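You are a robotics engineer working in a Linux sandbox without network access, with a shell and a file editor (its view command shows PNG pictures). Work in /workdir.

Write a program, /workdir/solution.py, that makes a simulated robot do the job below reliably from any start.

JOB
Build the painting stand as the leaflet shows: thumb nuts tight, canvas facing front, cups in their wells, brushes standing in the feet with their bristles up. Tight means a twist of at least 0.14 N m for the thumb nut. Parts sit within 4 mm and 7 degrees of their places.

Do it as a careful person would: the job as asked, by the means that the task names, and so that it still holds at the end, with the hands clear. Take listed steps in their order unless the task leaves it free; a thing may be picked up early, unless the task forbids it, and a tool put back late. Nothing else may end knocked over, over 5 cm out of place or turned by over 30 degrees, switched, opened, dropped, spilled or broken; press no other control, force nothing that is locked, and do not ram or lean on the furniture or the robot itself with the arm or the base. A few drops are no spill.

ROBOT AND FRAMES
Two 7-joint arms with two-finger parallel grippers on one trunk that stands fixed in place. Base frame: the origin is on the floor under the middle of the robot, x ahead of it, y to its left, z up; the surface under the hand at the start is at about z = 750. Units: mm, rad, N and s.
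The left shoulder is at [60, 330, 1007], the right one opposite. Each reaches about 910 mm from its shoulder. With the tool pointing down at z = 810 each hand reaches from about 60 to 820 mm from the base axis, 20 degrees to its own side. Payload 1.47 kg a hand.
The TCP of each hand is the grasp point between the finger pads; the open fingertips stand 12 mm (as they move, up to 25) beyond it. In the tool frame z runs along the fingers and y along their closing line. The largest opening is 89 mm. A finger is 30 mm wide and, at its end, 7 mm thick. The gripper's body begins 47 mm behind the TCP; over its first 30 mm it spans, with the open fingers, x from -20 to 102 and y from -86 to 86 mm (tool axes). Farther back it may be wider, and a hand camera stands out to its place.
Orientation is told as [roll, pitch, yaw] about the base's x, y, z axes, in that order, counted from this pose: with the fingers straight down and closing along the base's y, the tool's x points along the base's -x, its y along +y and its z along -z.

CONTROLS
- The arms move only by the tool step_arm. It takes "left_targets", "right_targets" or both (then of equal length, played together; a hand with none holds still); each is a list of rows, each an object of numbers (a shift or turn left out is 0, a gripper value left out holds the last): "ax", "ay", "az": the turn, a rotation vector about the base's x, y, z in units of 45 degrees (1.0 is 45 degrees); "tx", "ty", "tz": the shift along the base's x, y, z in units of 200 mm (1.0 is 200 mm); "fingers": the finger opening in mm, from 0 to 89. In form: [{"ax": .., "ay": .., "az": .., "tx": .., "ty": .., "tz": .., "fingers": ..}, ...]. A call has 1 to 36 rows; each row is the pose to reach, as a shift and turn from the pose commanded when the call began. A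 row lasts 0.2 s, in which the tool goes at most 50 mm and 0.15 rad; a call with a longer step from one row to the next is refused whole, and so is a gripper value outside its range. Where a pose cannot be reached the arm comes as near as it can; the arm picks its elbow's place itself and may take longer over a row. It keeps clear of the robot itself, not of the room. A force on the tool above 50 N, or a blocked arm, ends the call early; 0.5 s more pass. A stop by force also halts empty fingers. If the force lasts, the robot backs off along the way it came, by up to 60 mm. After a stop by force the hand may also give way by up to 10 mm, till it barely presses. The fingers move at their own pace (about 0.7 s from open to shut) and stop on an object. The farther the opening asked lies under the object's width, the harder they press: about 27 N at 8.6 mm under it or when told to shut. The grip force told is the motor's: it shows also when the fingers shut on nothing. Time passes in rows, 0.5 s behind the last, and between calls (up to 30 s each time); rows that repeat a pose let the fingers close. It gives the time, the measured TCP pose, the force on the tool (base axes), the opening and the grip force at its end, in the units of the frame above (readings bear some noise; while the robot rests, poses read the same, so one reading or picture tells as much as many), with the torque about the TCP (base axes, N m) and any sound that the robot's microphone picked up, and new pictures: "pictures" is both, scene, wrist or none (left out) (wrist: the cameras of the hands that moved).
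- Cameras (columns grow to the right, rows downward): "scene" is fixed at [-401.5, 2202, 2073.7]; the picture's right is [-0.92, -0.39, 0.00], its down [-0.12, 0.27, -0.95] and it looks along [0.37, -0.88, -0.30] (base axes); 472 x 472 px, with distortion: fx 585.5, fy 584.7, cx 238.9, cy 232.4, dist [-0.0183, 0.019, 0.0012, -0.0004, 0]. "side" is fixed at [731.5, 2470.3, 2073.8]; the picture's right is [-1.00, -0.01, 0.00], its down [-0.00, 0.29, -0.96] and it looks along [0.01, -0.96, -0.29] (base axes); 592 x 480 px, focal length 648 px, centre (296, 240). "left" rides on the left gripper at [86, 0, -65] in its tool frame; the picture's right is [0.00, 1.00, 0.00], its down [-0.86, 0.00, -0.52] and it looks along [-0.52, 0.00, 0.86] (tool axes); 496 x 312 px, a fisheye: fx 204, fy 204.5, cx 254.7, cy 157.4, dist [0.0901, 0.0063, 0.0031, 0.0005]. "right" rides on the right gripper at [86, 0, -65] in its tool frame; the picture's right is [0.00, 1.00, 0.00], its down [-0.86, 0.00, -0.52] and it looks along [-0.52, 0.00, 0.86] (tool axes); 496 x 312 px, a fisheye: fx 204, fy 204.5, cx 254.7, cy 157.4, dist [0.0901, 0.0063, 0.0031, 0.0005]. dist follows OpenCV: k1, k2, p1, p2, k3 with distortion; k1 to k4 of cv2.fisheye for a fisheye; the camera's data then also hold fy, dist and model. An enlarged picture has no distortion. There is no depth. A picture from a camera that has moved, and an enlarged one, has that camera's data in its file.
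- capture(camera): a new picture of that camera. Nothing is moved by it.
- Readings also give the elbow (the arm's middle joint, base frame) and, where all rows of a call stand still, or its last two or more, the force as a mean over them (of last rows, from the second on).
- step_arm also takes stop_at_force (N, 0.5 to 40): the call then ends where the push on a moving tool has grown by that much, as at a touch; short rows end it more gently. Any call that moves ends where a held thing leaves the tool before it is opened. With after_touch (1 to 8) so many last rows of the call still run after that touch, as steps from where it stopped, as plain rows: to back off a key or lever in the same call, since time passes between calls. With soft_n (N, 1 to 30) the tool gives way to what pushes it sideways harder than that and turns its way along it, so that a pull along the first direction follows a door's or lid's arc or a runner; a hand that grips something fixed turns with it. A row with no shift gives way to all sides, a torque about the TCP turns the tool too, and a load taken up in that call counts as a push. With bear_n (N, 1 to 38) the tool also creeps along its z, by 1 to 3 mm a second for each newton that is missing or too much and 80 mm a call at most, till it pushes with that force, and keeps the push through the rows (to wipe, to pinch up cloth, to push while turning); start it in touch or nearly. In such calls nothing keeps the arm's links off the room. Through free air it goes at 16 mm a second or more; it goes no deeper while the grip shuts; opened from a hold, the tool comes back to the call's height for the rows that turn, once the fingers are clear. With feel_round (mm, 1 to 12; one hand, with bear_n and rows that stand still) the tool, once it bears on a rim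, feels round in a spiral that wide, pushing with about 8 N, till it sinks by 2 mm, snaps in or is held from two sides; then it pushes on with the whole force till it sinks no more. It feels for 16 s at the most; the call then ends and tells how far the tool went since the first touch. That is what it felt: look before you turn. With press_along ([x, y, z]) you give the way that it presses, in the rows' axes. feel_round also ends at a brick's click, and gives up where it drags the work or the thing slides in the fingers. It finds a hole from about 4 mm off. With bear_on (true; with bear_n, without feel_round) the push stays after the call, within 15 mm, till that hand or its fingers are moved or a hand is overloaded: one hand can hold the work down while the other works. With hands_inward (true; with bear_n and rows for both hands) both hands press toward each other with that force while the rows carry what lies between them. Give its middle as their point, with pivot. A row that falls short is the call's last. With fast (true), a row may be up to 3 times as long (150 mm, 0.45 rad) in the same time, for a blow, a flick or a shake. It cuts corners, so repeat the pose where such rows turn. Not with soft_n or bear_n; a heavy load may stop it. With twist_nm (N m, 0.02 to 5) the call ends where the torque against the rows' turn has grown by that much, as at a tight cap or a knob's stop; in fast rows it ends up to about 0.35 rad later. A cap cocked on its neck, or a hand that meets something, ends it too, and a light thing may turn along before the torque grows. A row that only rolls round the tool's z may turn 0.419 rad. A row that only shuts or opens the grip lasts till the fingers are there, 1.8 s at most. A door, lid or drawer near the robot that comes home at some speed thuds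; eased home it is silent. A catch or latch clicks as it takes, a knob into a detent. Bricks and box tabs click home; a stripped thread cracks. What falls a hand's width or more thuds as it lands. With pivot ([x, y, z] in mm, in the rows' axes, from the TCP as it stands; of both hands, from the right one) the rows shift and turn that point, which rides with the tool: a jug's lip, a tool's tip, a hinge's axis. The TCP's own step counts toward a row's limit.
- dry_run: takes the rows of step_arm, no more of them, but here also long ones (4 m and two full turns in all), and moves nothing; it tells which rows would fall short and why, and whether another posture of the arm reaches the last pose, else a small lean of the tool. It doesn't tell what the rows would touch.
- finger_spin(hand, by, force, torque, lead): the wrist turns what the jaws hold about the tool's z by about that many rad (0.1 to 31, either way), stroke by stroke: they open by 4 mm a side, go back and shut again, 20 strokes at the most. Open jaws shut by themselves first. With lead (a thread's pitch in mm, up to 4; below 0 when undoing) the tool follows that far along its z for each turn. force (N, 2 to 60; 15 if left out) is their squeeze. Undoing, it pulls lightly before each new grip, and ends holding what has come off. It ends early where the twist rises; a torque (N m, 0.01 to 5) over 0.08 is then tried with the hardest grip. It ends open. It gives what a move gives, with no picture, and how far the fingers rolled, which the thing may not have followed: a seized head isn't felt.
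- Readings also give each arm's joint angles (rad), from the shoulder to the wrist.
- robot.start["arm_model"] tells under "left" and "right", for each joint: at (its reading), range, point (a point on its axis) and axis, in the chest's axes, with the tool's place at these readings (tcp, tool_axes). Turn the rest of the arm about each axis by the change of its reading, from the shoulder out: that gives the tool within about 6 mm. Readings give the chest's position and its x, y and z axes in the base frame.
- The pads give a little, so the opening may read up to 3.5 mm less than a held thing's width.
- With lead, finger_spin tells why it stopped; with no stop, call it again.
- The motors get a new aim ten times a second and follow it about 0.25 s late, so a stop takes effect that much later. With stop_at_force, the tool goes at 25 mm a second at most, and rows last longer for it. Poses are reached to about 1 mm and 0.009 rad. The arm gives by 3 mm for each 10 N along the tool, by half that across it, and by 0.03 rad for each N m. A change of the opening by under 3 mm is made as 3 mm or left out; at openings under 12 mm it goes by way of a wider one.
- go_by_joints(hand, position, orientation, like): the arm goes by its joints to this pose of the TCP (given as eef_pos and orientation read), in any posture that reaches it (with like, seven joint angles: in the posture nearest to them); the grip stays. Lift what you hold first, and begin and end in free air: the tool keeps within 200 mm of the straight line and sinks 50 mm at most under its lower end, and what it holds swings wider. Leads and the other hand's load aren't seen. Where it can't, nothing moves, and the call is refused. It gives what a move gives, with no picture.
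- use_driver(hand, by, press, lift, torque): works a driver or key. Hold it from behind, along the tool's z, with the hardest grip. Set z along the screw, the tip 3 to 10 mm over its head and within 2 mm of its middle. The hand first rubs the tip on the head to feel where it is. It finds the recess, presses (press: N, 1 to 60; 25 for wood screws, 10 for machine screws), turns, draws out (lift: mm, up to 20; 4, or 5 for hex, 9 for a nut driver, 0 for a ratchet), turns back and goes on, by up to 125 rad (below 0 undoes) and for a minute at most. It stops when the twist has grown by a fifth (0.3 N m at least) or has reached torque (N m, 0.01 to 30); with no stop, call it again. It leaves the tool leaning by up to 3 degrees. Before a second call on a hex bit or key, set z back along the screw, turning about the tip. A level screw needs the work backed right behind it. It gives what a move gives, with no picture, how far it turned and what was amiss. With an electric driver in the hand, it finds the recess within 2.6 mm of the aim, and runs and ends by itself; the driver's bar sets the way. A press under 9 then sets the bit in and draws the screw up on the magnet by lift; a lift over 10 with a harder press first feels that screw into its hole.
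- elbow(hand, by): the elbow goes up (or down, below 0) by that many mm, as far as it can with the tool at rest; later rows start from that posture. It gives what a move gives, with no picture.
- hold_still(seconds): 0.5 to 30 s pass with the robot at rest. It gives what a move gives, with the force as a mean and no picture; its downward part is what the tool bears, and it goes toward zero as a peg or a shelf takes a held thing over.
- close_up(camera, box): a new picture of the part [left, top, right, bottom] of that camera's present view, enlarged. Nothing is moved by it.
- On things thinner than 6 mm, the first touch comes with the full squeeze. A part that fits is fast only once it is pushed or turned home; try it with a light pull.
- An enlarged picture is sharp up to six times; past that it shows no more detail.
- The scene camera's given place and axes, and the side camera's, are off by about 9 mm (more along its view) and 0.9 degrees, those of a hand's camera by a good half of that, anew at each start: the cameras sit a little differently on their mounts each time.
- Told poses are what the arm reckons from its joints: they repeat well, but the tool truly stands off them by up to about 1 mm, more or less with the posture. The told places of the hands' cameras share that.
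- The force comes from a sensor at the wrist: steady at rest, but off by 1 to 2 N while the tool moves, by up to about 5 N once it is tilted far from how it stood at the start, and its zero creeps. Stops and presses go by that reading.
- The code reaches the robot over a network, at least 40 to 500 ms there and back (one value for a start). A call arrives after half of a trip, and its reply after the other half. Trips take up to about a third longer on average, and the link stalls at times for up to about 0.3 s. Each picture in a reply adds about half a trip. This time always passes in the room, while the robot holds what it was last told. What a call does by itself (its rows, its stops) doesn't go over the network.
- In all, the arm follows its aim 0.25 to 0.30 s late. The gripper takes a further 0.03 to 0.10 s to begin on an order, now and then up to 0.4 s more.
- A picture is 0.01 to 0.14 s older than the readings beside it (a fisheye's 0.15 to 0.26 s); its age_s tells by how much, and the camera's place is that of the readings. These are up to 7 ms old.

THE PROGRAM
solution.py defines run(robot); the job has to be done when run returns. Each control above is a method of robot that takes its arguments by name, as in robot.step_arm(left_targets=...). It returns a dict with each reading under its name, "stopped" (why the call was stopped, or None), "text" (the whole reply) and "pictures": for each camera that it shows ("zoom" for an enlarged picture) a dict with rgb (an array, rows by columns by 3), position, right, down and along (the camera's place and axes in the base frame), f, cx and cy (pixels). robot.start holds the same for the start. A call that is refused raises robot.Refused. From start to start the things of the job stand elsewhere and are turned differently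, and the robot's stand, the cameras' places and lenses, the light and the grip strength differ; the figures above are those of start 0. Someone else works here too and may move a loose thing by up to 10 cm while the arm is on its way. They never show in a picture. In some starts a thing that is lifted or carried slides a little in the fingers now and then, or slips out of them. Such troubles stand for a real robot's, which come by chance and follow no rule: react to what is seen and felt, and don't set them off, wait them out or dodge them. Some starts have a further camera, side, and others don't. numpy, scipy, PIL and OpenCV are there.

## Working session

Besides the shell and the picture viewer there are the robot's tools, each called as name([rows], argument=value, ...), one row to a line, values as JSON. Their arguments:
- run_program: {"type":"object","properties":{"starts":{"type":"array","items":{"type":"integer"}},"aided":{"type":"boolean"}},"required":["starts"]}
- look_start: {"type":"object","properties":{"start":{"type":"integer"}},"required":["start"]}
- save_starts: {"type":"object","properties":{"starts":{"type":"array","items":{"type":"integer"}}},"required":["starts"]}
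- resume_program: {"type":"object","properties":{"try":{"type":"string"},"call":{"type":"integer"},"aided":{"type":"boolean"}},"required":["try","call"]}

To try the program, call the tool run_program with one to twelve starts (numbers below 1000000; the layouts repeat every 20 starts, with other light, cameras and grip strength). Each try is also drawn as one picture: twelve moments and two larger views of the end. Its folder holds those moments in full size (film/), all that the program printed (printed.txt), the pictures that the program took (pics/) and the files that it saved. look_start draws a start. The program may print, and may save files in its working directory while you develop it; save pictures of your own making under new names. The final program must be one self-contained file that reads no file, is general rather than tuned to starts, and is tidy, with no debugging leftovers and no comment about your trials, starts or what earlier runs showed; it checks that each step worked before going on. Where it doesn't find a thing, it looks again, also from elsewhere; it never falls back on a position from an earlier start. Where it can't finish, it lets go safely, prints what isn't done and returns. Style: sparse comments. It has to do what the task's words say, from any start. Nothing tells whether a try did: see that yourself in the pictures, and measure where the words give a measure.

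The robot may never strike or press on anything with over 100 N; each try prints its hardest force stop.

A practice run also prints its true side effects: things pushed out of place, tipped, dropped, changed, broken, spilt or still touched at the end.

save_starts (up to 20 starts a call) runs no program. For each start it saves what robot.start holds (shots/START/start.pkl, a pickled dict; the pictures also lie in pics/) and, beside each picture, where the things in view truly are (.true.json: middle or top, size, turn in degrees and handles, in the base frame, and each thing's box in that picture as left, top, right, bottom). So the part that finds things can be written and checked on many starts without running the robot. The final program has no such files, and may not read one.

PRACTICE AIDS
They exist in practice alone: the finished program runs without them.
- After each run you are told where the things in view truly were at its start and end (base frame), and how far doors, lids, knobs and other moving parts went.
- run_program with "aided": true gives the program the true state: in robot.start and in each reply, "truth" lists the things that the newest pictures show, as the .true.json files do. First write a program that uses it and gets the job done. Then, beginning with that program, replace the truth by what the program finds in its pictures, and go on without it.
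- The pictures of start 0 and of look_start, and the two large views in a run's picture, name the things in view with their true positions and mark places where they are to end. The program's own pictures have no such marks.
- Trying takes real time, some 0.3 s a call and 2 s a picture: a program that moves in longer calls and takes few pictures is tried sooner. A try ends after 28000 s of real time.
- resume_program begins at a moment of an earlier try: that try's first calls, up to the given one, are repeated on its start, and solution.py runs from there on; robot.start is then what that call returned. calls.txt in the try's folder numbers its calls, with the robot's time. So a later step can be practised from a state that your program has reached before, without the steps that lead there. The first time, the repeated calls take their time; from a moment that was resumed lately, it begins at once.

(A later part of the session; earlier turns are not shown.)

View /workdir/v/s0.png

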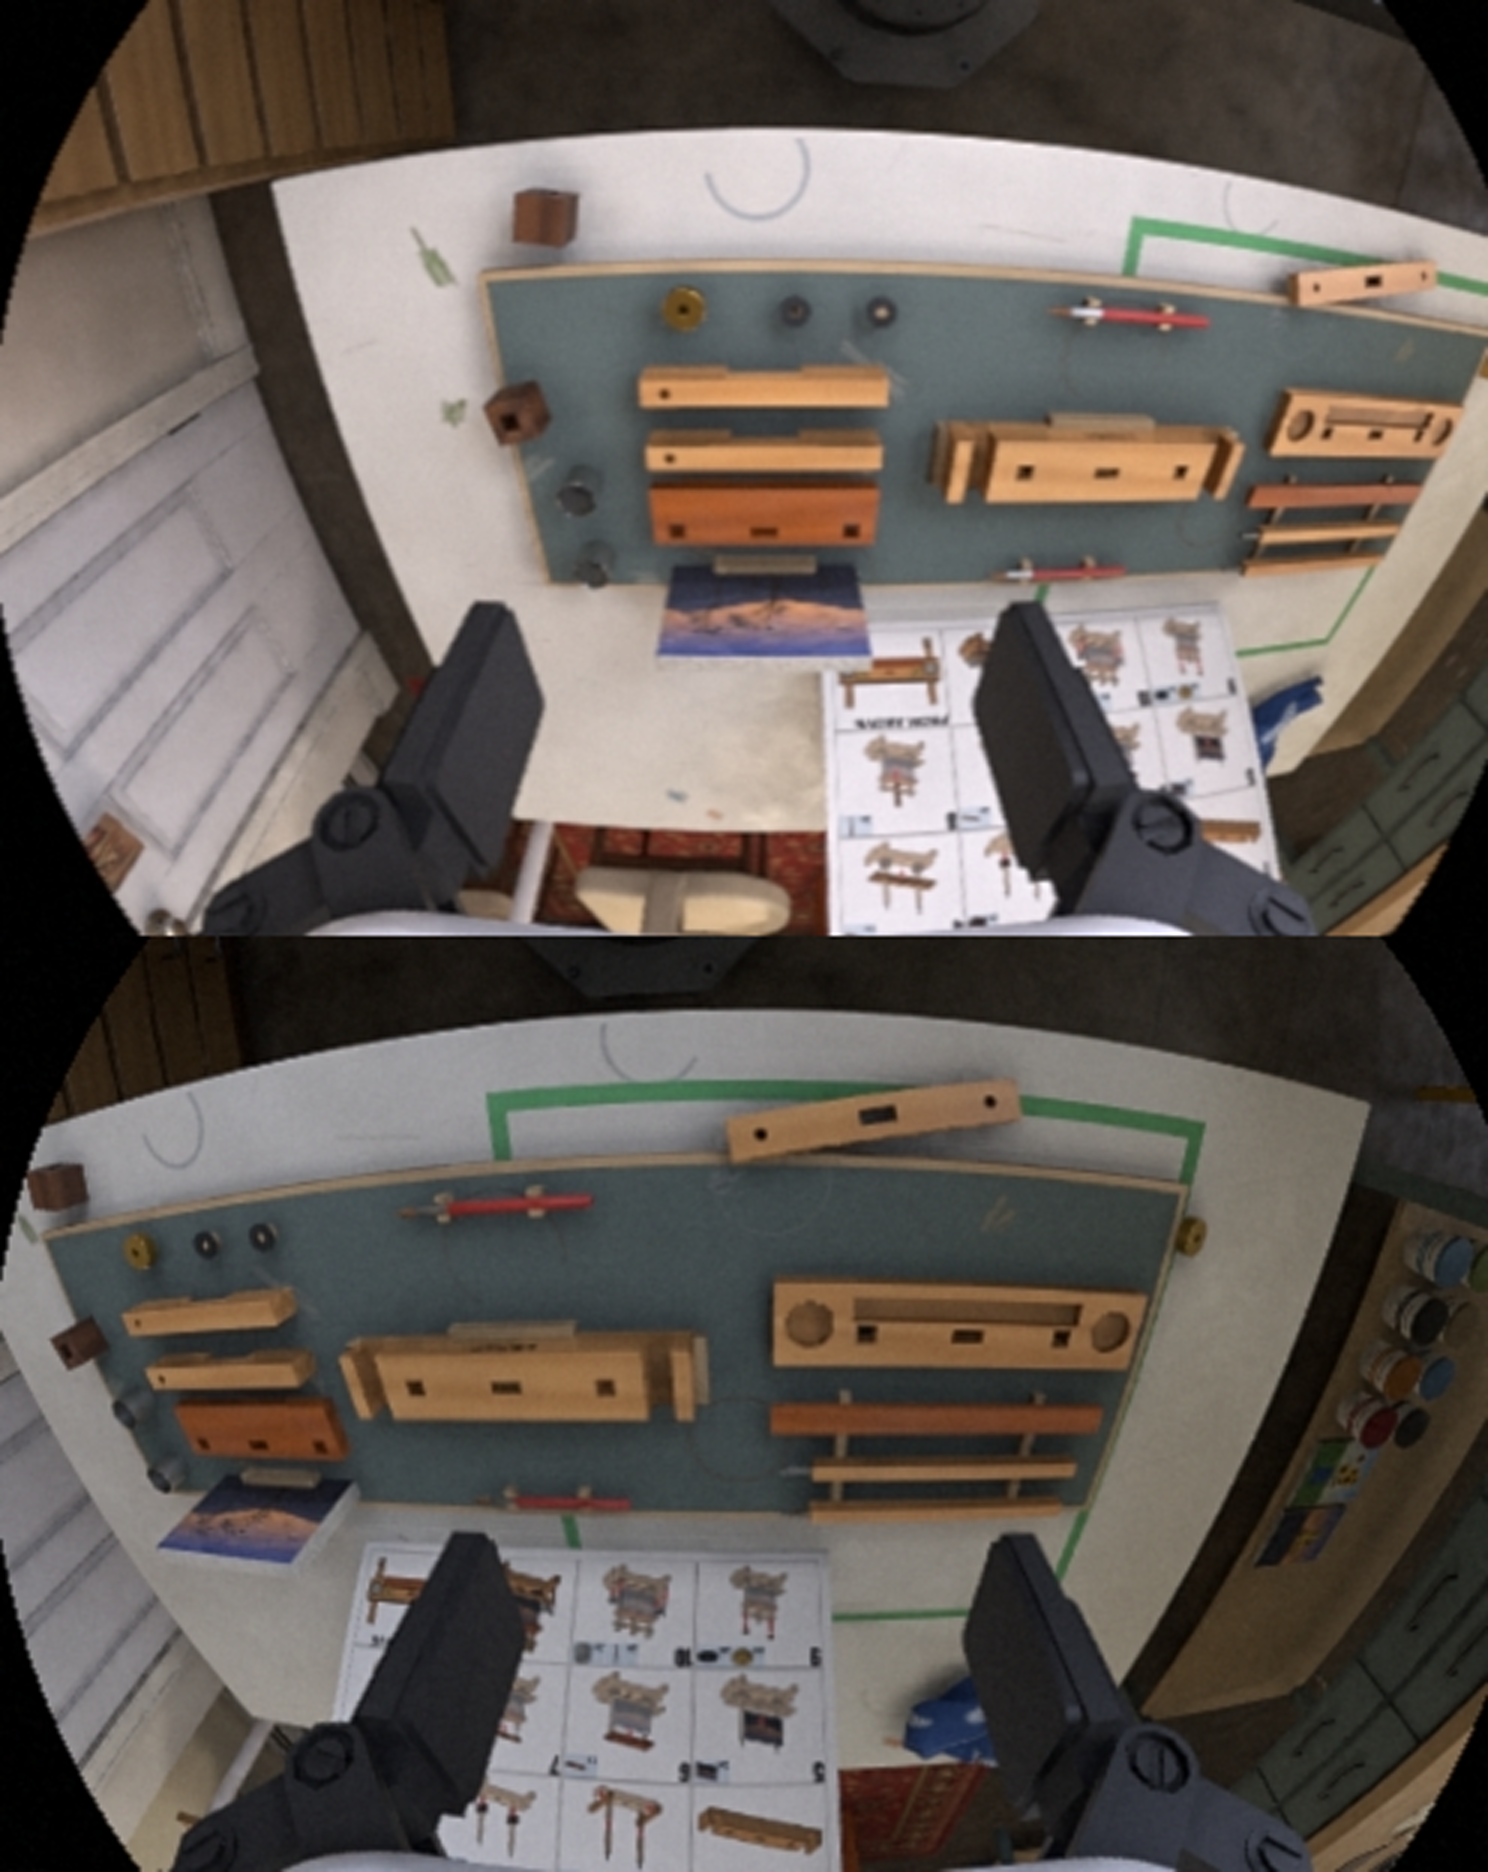

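View /workdir/v/all0.png

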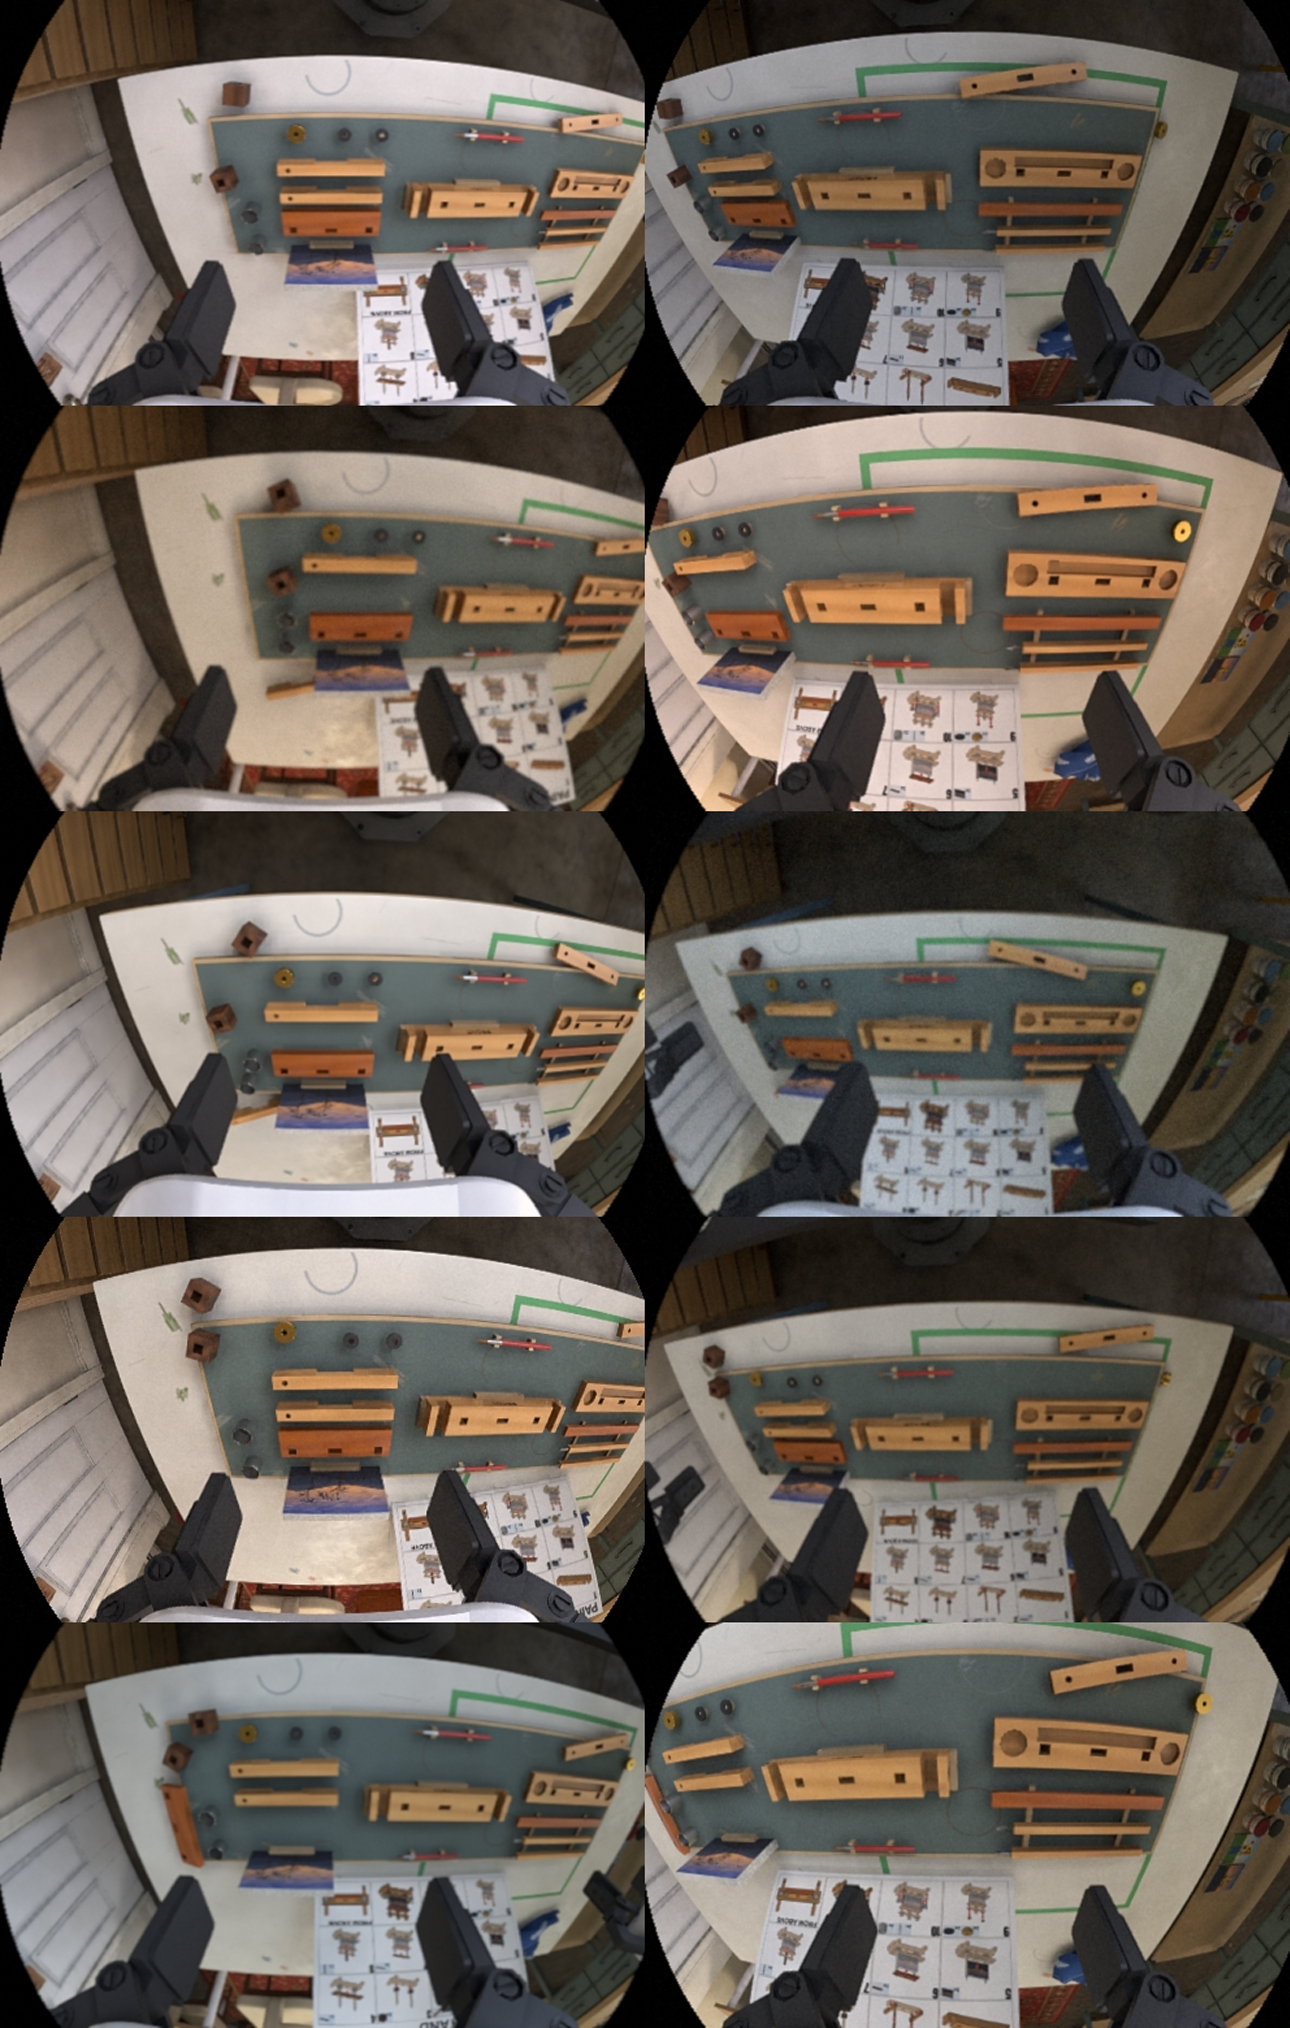

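```bash
cd /workdir; cat > tl.py <<'E'
import json,glob,sys
from collections import defaultdict
D=defaultdict(list)
for i in range(20):
    seen={}
    for f in glob.glob(f'shots/{i}/pics/*.true.json'):
        for t in json.load(open(f))['things']:
            seen[(t['name'],tuple(t['centre']))]=t
    for (n,c),t in sorted(seen.items()):
        D[n].append((i,t))
for n in D:
    print('==',n,D[n][0][1]['size'], set(k for _,t in D[n] for k in t))
    by=defaultdict(list)
    for i,t in D[n]: by[i].append(f"{[int(c) for c in t['centre']]} y{t['yaw']:.0f} t{t['tilt']}")
    for i in by: print(' ',i,' | '.join(by[i]))
E
python3 tl.py
```

```text
== canvas clamp [168.0, 49.0, 14.0] {'box', 'tilt', 'foot_top_z', 'name', 'yaw', 'size', 'centre'}
  0 [574, -230, 769] y-90 t0
  1 [574, -280, 769] y-90 t0
  2 [624, -230, 769] y-90 t0
  3 [574, -180, 769] y-90 t0
  4 [530, -532, 765] y177 t18
  5 [674, -530, 767] y-15 t13
  6 [474, -230, 769] y-90 t0
  7 [524, -280, 769] y-90 t0
  8 [574, -330, 769] y-90 t0
  9 [674, -130, 769] y-90 t0
  10 [574, -330, 769] y-90 t0
  11 [474, -180, 769] y-90 t0
  12 [574, -280, 769] y-90 t0
  13 [574, -230, 769] y-90 t0
  14 [574, -280, 769] y-90 t0
  15 [574, -180, 769] y-90 t0
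  16 [674, -280, 769] y-90 t0
  17 [623, -546, 764] y14 t18
  18 [442, -444, 765] y-169 t11
  19 [524, -330, 769] y-90 t0
== canvas ledge [248.0, 55.0, 14.0] {'box', 'tilt', 'foot_top_z', 'name', 'yaw', 'size', 'centre'}
  0 [492, 315, 769] y-90 t0
  1 [492, 265, 769] y-90 t0
  2 [542, 315, 769] y-90 t0
  3 [492, 365, 769] y-90 t0
  4 [442, 215, 769] y-90 t0
  5 [492, 215, 769] y-90 t0
  6 [392, 315, 769] y-90 t0
  7 [442, 265, 769] y-90 t0
  8 [492, 215, 769] y-90 t0
  9 [591, 415, 769] y-90 t0
  10 [492, 215, 769] y-90 t0
  11 [392, 365, 769] y-90 t0
  12 [492, 265, 769] y-90 t0
  13 [492, 315, 769] y-90 t0
  14 [492, 265, 769] y-90 t0
  15 [492, 365, 769] y-90 t0
  16 [592, 265, 769] y-90 t0
  17 [492, 215, 769] y-90 t0
  18 [392, 315, 769] y-90 t0
  19 [442, 215, 769] y-90 t0
== cross foot [18.0, 160.0, 26.0] {'box', 'tilt', 'foot_top_z', 'name', 'yaw', 'size', 'centre'}
  0 [469, -230, 775] y0 t0 | [517, -230, 775] y0 t0
  1 [460, -289, 775] y0 t0 | [726, -385, 763] y-162 t0
  2 [519, -230, 775] y0 t0 | [763, -362, 763] y26 t0
  3 [469, -180, 775] y0 t0 | [517, -180, 775] y0 t0
  4 [419, -330, 775] y0 t0 | [467, -330, 775] y0 t0
  5 [360, -193, 763] y9 t0 | [735, -371, 763] y119 t0
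  6 [369, -230, 775] y0 t0 | [417, -230, 775] y0 t0
  7 [305, -257, 763] y-171 t0 | [467, -280, 775] y0 t0
  8 [469, -330, 775] y0 t0 | [572, -563, 763] y-99 t0
  9 [569, -130, 775] y0 t0 | [617, -130, 775] y0 t0
  10 [469, -330, 775] y0 t0 | [517, -330, 775] y0 t0
  11 [369, -180, 775] y0 t0 | [417, -180, 775] y0 t0
  12 [469, -280, 775] y0 t0 | [517, -280, 775] y0 t0
  13 [469, -230, 775] y0 t0 | [614, -472, 759] y84 t90
  14 [336, -214, 759] y148 t90 | [517, -280, 775] y0 t0
  15 [469, -180, 775] y0 t0 | [517, -180, 775] y0 t0
  16 [569, -280, 775] y0 t0 | [617, -280, 775] y0 t0
  17 [469, -330, 775] y0 t0 | [517, -330, 775] y0 t0
  18 [251, -209, 763] y-2 t0 | [417, -230, 775] y0 t0
  19 [419, -330, 775] y0 t0 | [467, -330, 775] y0 t0
== head rail [168.0, 24.0, 12.0] {'box', 'tilt', 'foot_top_z', 'name', 'yaw', 'size', 'centre'}
  0 [368, 247, 763] y100 t14
  1 [396, 232, 768] y-81 t0
  2 [431, 222, 765] y78 t19
  3 [355, 387, 756] y101 t0
  4 [350, 232, 768] y106 t0
  5 [357, 45, 756] y-83 t0
  6 [283, 342, 766] y112 t14
  7 [315, 195, 763] y-108 t11
  8 [374, 190, 766] y129 t9
  9 [520, 385, 768] y-90 t0
  10 [351, 203, 756] y-75 t0
  11 [268, 344, 763] y103 t13
  12 [376, 202, 766] y55 t10
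  13 [399, 312, 768] y-104 t0
  14 [420, 235, 768] y-90 t0
  15 [382, 249, 766] y-117 t12
  16 [520, 235, 768] y-90 t0
  17 [420, 185, 768] y-90 t0
  18 [282, 223, 763] y-90 t46
  19 [312, 199, 756] y-90 t0
== height block [32.0, 32.0, 30.0] {'box', 'tilt', 'foot_top_z', 'name', 'yaw', 'size', 'centre'}
  0 [356, -364, 766] y-101 t90 | [486, -401, 777] y12 t0
  1 [367, -392, 770] y22 t24 | [488, -402, 777] y21 t0
  2 [414, -324, 765] y52 t0 | [531, -383, 777] y-75 t0
  3 [355, -345, 765] y-126 t0 | [417, -349, 777] y-21 t0
  4 [345, -444, 777] y-179 t0 | [395, -499, 777] y-125 t0
  5 [494, -505, 777] y-149 t0 | [590, -386, 777] y174 t0
  6 [264, -271, 765] y49 t0 | [297, -405, 777] y74 t0
  7 [307, -430, 765] y-60 t0 | [432, -439, 777] y36 t0
  8 [369, -482, 765] y80 t0 | [485, -470, 777] y-90 t0
  9 [499, -286, 777] y-127 t0 | [577, -273, 777] y12 t0
  10 [361, -420, 765] y75 t0 | [474, -462, 777] y-17 t0
  11 [270, -214, 770] y91 t22 | [400, -345, 777] y21 t0
  12 [352, -402, 766] y68 t90 | [684, -331, 765] y105 t0
  13 [370, -289, 765] y14 t0 | [453, -377, 777] y-38 t0
  14 [356, -349, 765] y-85 t0 | [363, -457, 765] y-122 t0
  15 [379, -355, 773] y-54 t26 | [485, -310, 777] y-157 t0
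  16 [472, -393, 771] y7 t27 | [585, -420, 777] y-90 t0
  17 [364, -456, 765] y127 t0 | [453, -486, 777] y30 t0
  18 [295, -390, 777] y-141 t0 | [368, -351, 777] y99 t0
  19 [316, -359, 770] y-17 t23 | [625, -440, 772] y123 t22
== middle mast [20.0, 8.0, 240.0] {'box', 'tilt', 'foot_top_z', 'name', 'yaw', 'size', 'centre'}
  0 [561, 310, 773] y0 t90
  1 [561, 260, 773] y0 t90
  2 [611, 310, 773] y0 t90
  3 [561, 360, 773] y0 t90
  4 [511, 210, 773] y0 t90
  5 [561, 210, 773] y0 t90
  6 [461, 310, 773] y0 t90
  7 [511, 260, 773] y0 t90
  8 [561, 210, 773] y0 t90
  9 [661, 410, 773] y0 t90
  10 [561, 210, 773] y0 t90
  11 [461, 360, 773] y0 t90
  12 [561, 260, 773] y0 t90
  13 [561, 310, 773] y0 t90
  14 [561, 260, 773] y0 t90
  15 [561, 360, 773] y0 t90
  16 [661, 260, 773] y0 t90
  17 [561, 210, 773] y0 t90
  18 [461, 310, 773] y0 t90
  19 [511, 210, 773] y0 t90
== oil dipper cup [30.0, 30.0, 28.0] {'box', 'tilt', 'foot_top_z', 'name', 'yaw', 'size', 'centre'}
  0 [550, -365, 776] y-90 t0 | [620, -365, 776] y-90 t0
  1 [550, -399, 776] y130 t0 | [605, -404, 776] y49 t0
  2 [613, -345, 776] y79 t0 | [670, -365, 776] y-90 t0
  3 [550, -315, 776] y-90 t0 | [620, -315, 776] y-90 t0
  4 [500, -465, 776] y-90 t0 | [570, -465, 776] y-90 t0
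  5 [550, -465, 776] y-90 t0 | [636, -452, 776] y88 t0
  6 [450, -365, 776] y-90 t0 | [520, -365, 776] y-90 t0
  7 [500, -415, 776] y-90 t0 | [570, -415, 776] y-90 t0
  8 [550, -465, 776] y-90 t0 | [605, -450, 776] y-179 t0
  9 [650, -265, 776] y-90 t0 | [720, -265, 776] y-90 t0
  10 [550, -465, 776] y-90 t0 | [620, -465, 776] y-90 t0
  11 [450, -315, 776] y-90 t0 | [507, -327, 776] y-56 t0
  12 [550, -415, 776] y-90 t0 | [620, -415, 776] y-90 t0
  13 [550, -365, 776] y-90 t0 | [620, -365, 776] y-90 t0
  14 [550, -415, 776] y-90 t0 | [620, -415, 776] y-90 t0
  15 [550, -315, 776] y-90 t0 | [620, -315, 776] y-90 t0
  16 [637, -435, 776] y-125 t0 | [720, -415, 776] y-90 t0
  17 [550, -465, 776] y-90 t0 | [637, -447, 776] y138 t0
  18 [450, -365, 776] y-90 t0 | [520, -365, 776] y-90 t0
  19 [500, -465, 776] y-90 t0 | [570, -465, 776] y-90 t0
== short detail brush [7.0, 7.0, 130.0] {'box', 'tilt', 'foot_top_z', 'name', 'yaw', 'size', 'centre'}
  0 [638, 20, 772] y180 t90
  1 [638, -30, 772] y180 t90
  2 [688, 20, 772] y180 t90
  3 [638, 70, 772] y180 t90
  4 [588, -80, 772] y180 t90
  5 [638, -80, 772] y180 t90
  6 [538, 20, 772] y180 t90
  7 [588, -30, 772] y180 t90
  8 [638, -80, 772] y180 t90
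  9 [738, 120, 772] y180 t90
  10 [638, -80, 772] y180 t90
  11 [538, 70, 772] y180 t90
  12 [638, -30, 772] y180 t90
  13 [638, 20, 772] y180 t90
  14 [638, -30, 772] y180 t90
  15 [638, 70, 772] y180 t90
  16 [738, -30, 772] y180 t90
  17 [638, -80, 772] y180 t90
  18 [538, 20, 772] y180 t90
  19 [588, -80, 772] y180 t90
== small landscape canvas [150.0, 16.0, 100.0] {'box', 'tilt', 'foot_top_z', 'name', 'yaw', 'size', 'centre'}
  0 [638, -230, 812] y-90 t0
  1 [638, -280, 812] y-90 t0
  2 [688, -230, 812] y-90 t0
  3 [638, -180, 812] y-90 t0
  4 [588, -330, 812] y-90 t0
  5 [638, -330, 812] y-90 t0
  6 [538, -230, 812] y-90 t0
  7 [588, -280, 812] y-90 t0
  8 [638, -330, 812] y-90 t0
  9 [738, -130, 812] y-90 t0
  10 [638, -330, 812] y-90 t0
  11 [538, -180, 812] y-90 t0
  12 [638, -280, 812] y-90 t0
  13 [638, -230, 812] y-90 t0
  14 [638, -280, 812] y-90 t0
  15 [638, -180, 812] y-90 t0
  16 [738, -280, 812] y-90 t0
  17 [638, -330, 812] y-90 t0
  18 [538, -230, 812] y-90 t0
  19 [588, -330, 812] y-90 t0
== thick washer [20.0, 20.0, 4.0] {'box', 'tilt', 'foot_top_z', 'name', 'yaw', 'size', 'centre'}
  0 [420, -210, 771] y-90 t0 | [420, -155, 771] y-90 t0
  1 [420, -260, 771] y-90 t0 | [420, -205, 771] y-90 t0
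  2 [470, -210, 771] y-90 t0 | [470, -155, 771] y-90 t0
  3 [420, -160, 771] y-90 t0 | [420, -105, 771] y-90 t0
  4 [370, -310, 771] y-90 t0 | [370, -255, 771] y-90 t0
  5 [420, -310, 771] y-90 t0 | [420, -255, 771] y-90 t0
  6 [320, -210, 771] y-90 t0 | [320, -155, 771] y-90 t0
  7 [370, -260, 771] y-90 t0 | [370, -205, 771] y-90 t0
  8 [420, -310, 771] y-90 t0 | [420, -255, 771] y-90 t0
  9 [520, -110, 771] y-90 t0 | [520, -55, 771] y-90 t0
  10 [420, -310, 771] y-90 t0 | [420, -255, 771] y-90 t0
  11 [320, -160, 771] y-90 t0 | [320, -105, 771] y-90 t0
  12 [420, -260, 771] y-90 t0 | [420, -205, 771] y-90 t0
  13 [420, -210, 771] y-90 t0 | [420, -155, 771] y-90 t0
  14 [420, -260, 771] y-90 t0 | [420, -205, 771] y-90 t0
  15 [420, -160, 771] y-90 t0 | [420, -105, 771] y-90 t0
  16 [520, -260, 771] y-90 t0 | [520, -205, 771] y-90 t0
  17 [420, -310, 771] y-90 t0 | [420, -255, 771] y-90 t0
  18 [320, -210, 771] y-90 t0 | [320, -155, 771] y-90 t0
  19 [370, -310, 771] y-90 t0 | [370, -255, 771] y-90 t0
== upright post [12.0, 12.0, 222.0] {'box', 'tilt', 'foot_top_z', 'name', 'yaw', 'size', 'centre'}
  0 [602, 309, 775] y-99 t90 | [642, 309, 775] y-99 t90
  1 [602, 259, 775] y-86 t90 | [642, 259, 775] y-86 t90
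  2 [652, 309, 775] y-90 t90 | [692, 309, 775] y-90 t90
  3 [602, 359, 775] y-101 t90 | [642, 359, 775] y-101 t90
  4 [552, 209, 775] y-78 t90 | [592, 209, 775] y-78 t90
  5 [602, 209, 775] y-107 t90 | [642, 209, 775] y-107 t90
  6 [502, 309, 775] y-86 t90 | [542, 309, 775] y-86 t90
  7 [552, 259, 775] y-93 t90 | [592, 259, 775] y-93 t90
  8 [602, 209, 775] y-86 t90 | [642, 209, 775] y-86 t90
  9 [702, 409, 775] y-85 t90 | [742, 409, 775] y-85 t90
  10 [602, 209, 775] y-95 t90 | [642, 209, 775] y-95 t90
  11 [502, 359, 775] y-89 t90 | [542, 359, 775] y-89 t90
  12 [602, 259, 775] y-88 t90 | [642, 259, 775] y-88 t90
  13 [602, 309, 775] y-88 t90 | [642, 309, 775] y-88 t90
  14 [602, 259, 775] y-93 t90 | [642, 259, 775] y-93 t90
  15 [602, 359, 775] y-85 t90 | [642, 359, 775] y-85 t90
  16 [702, 259, 775] y-87 t90 | [742, 259, 775] y-87 t90
  17 [602, 209, 775] y-90 t90 | [642, 209, 775] y-90 t90
  18 [502, 309, 775] y-92 t90 | [542, 309, 775] y-92 t90
  19 [552, 209, 775] y-106 t90 | [592, 209, 775] y-106 t90
```

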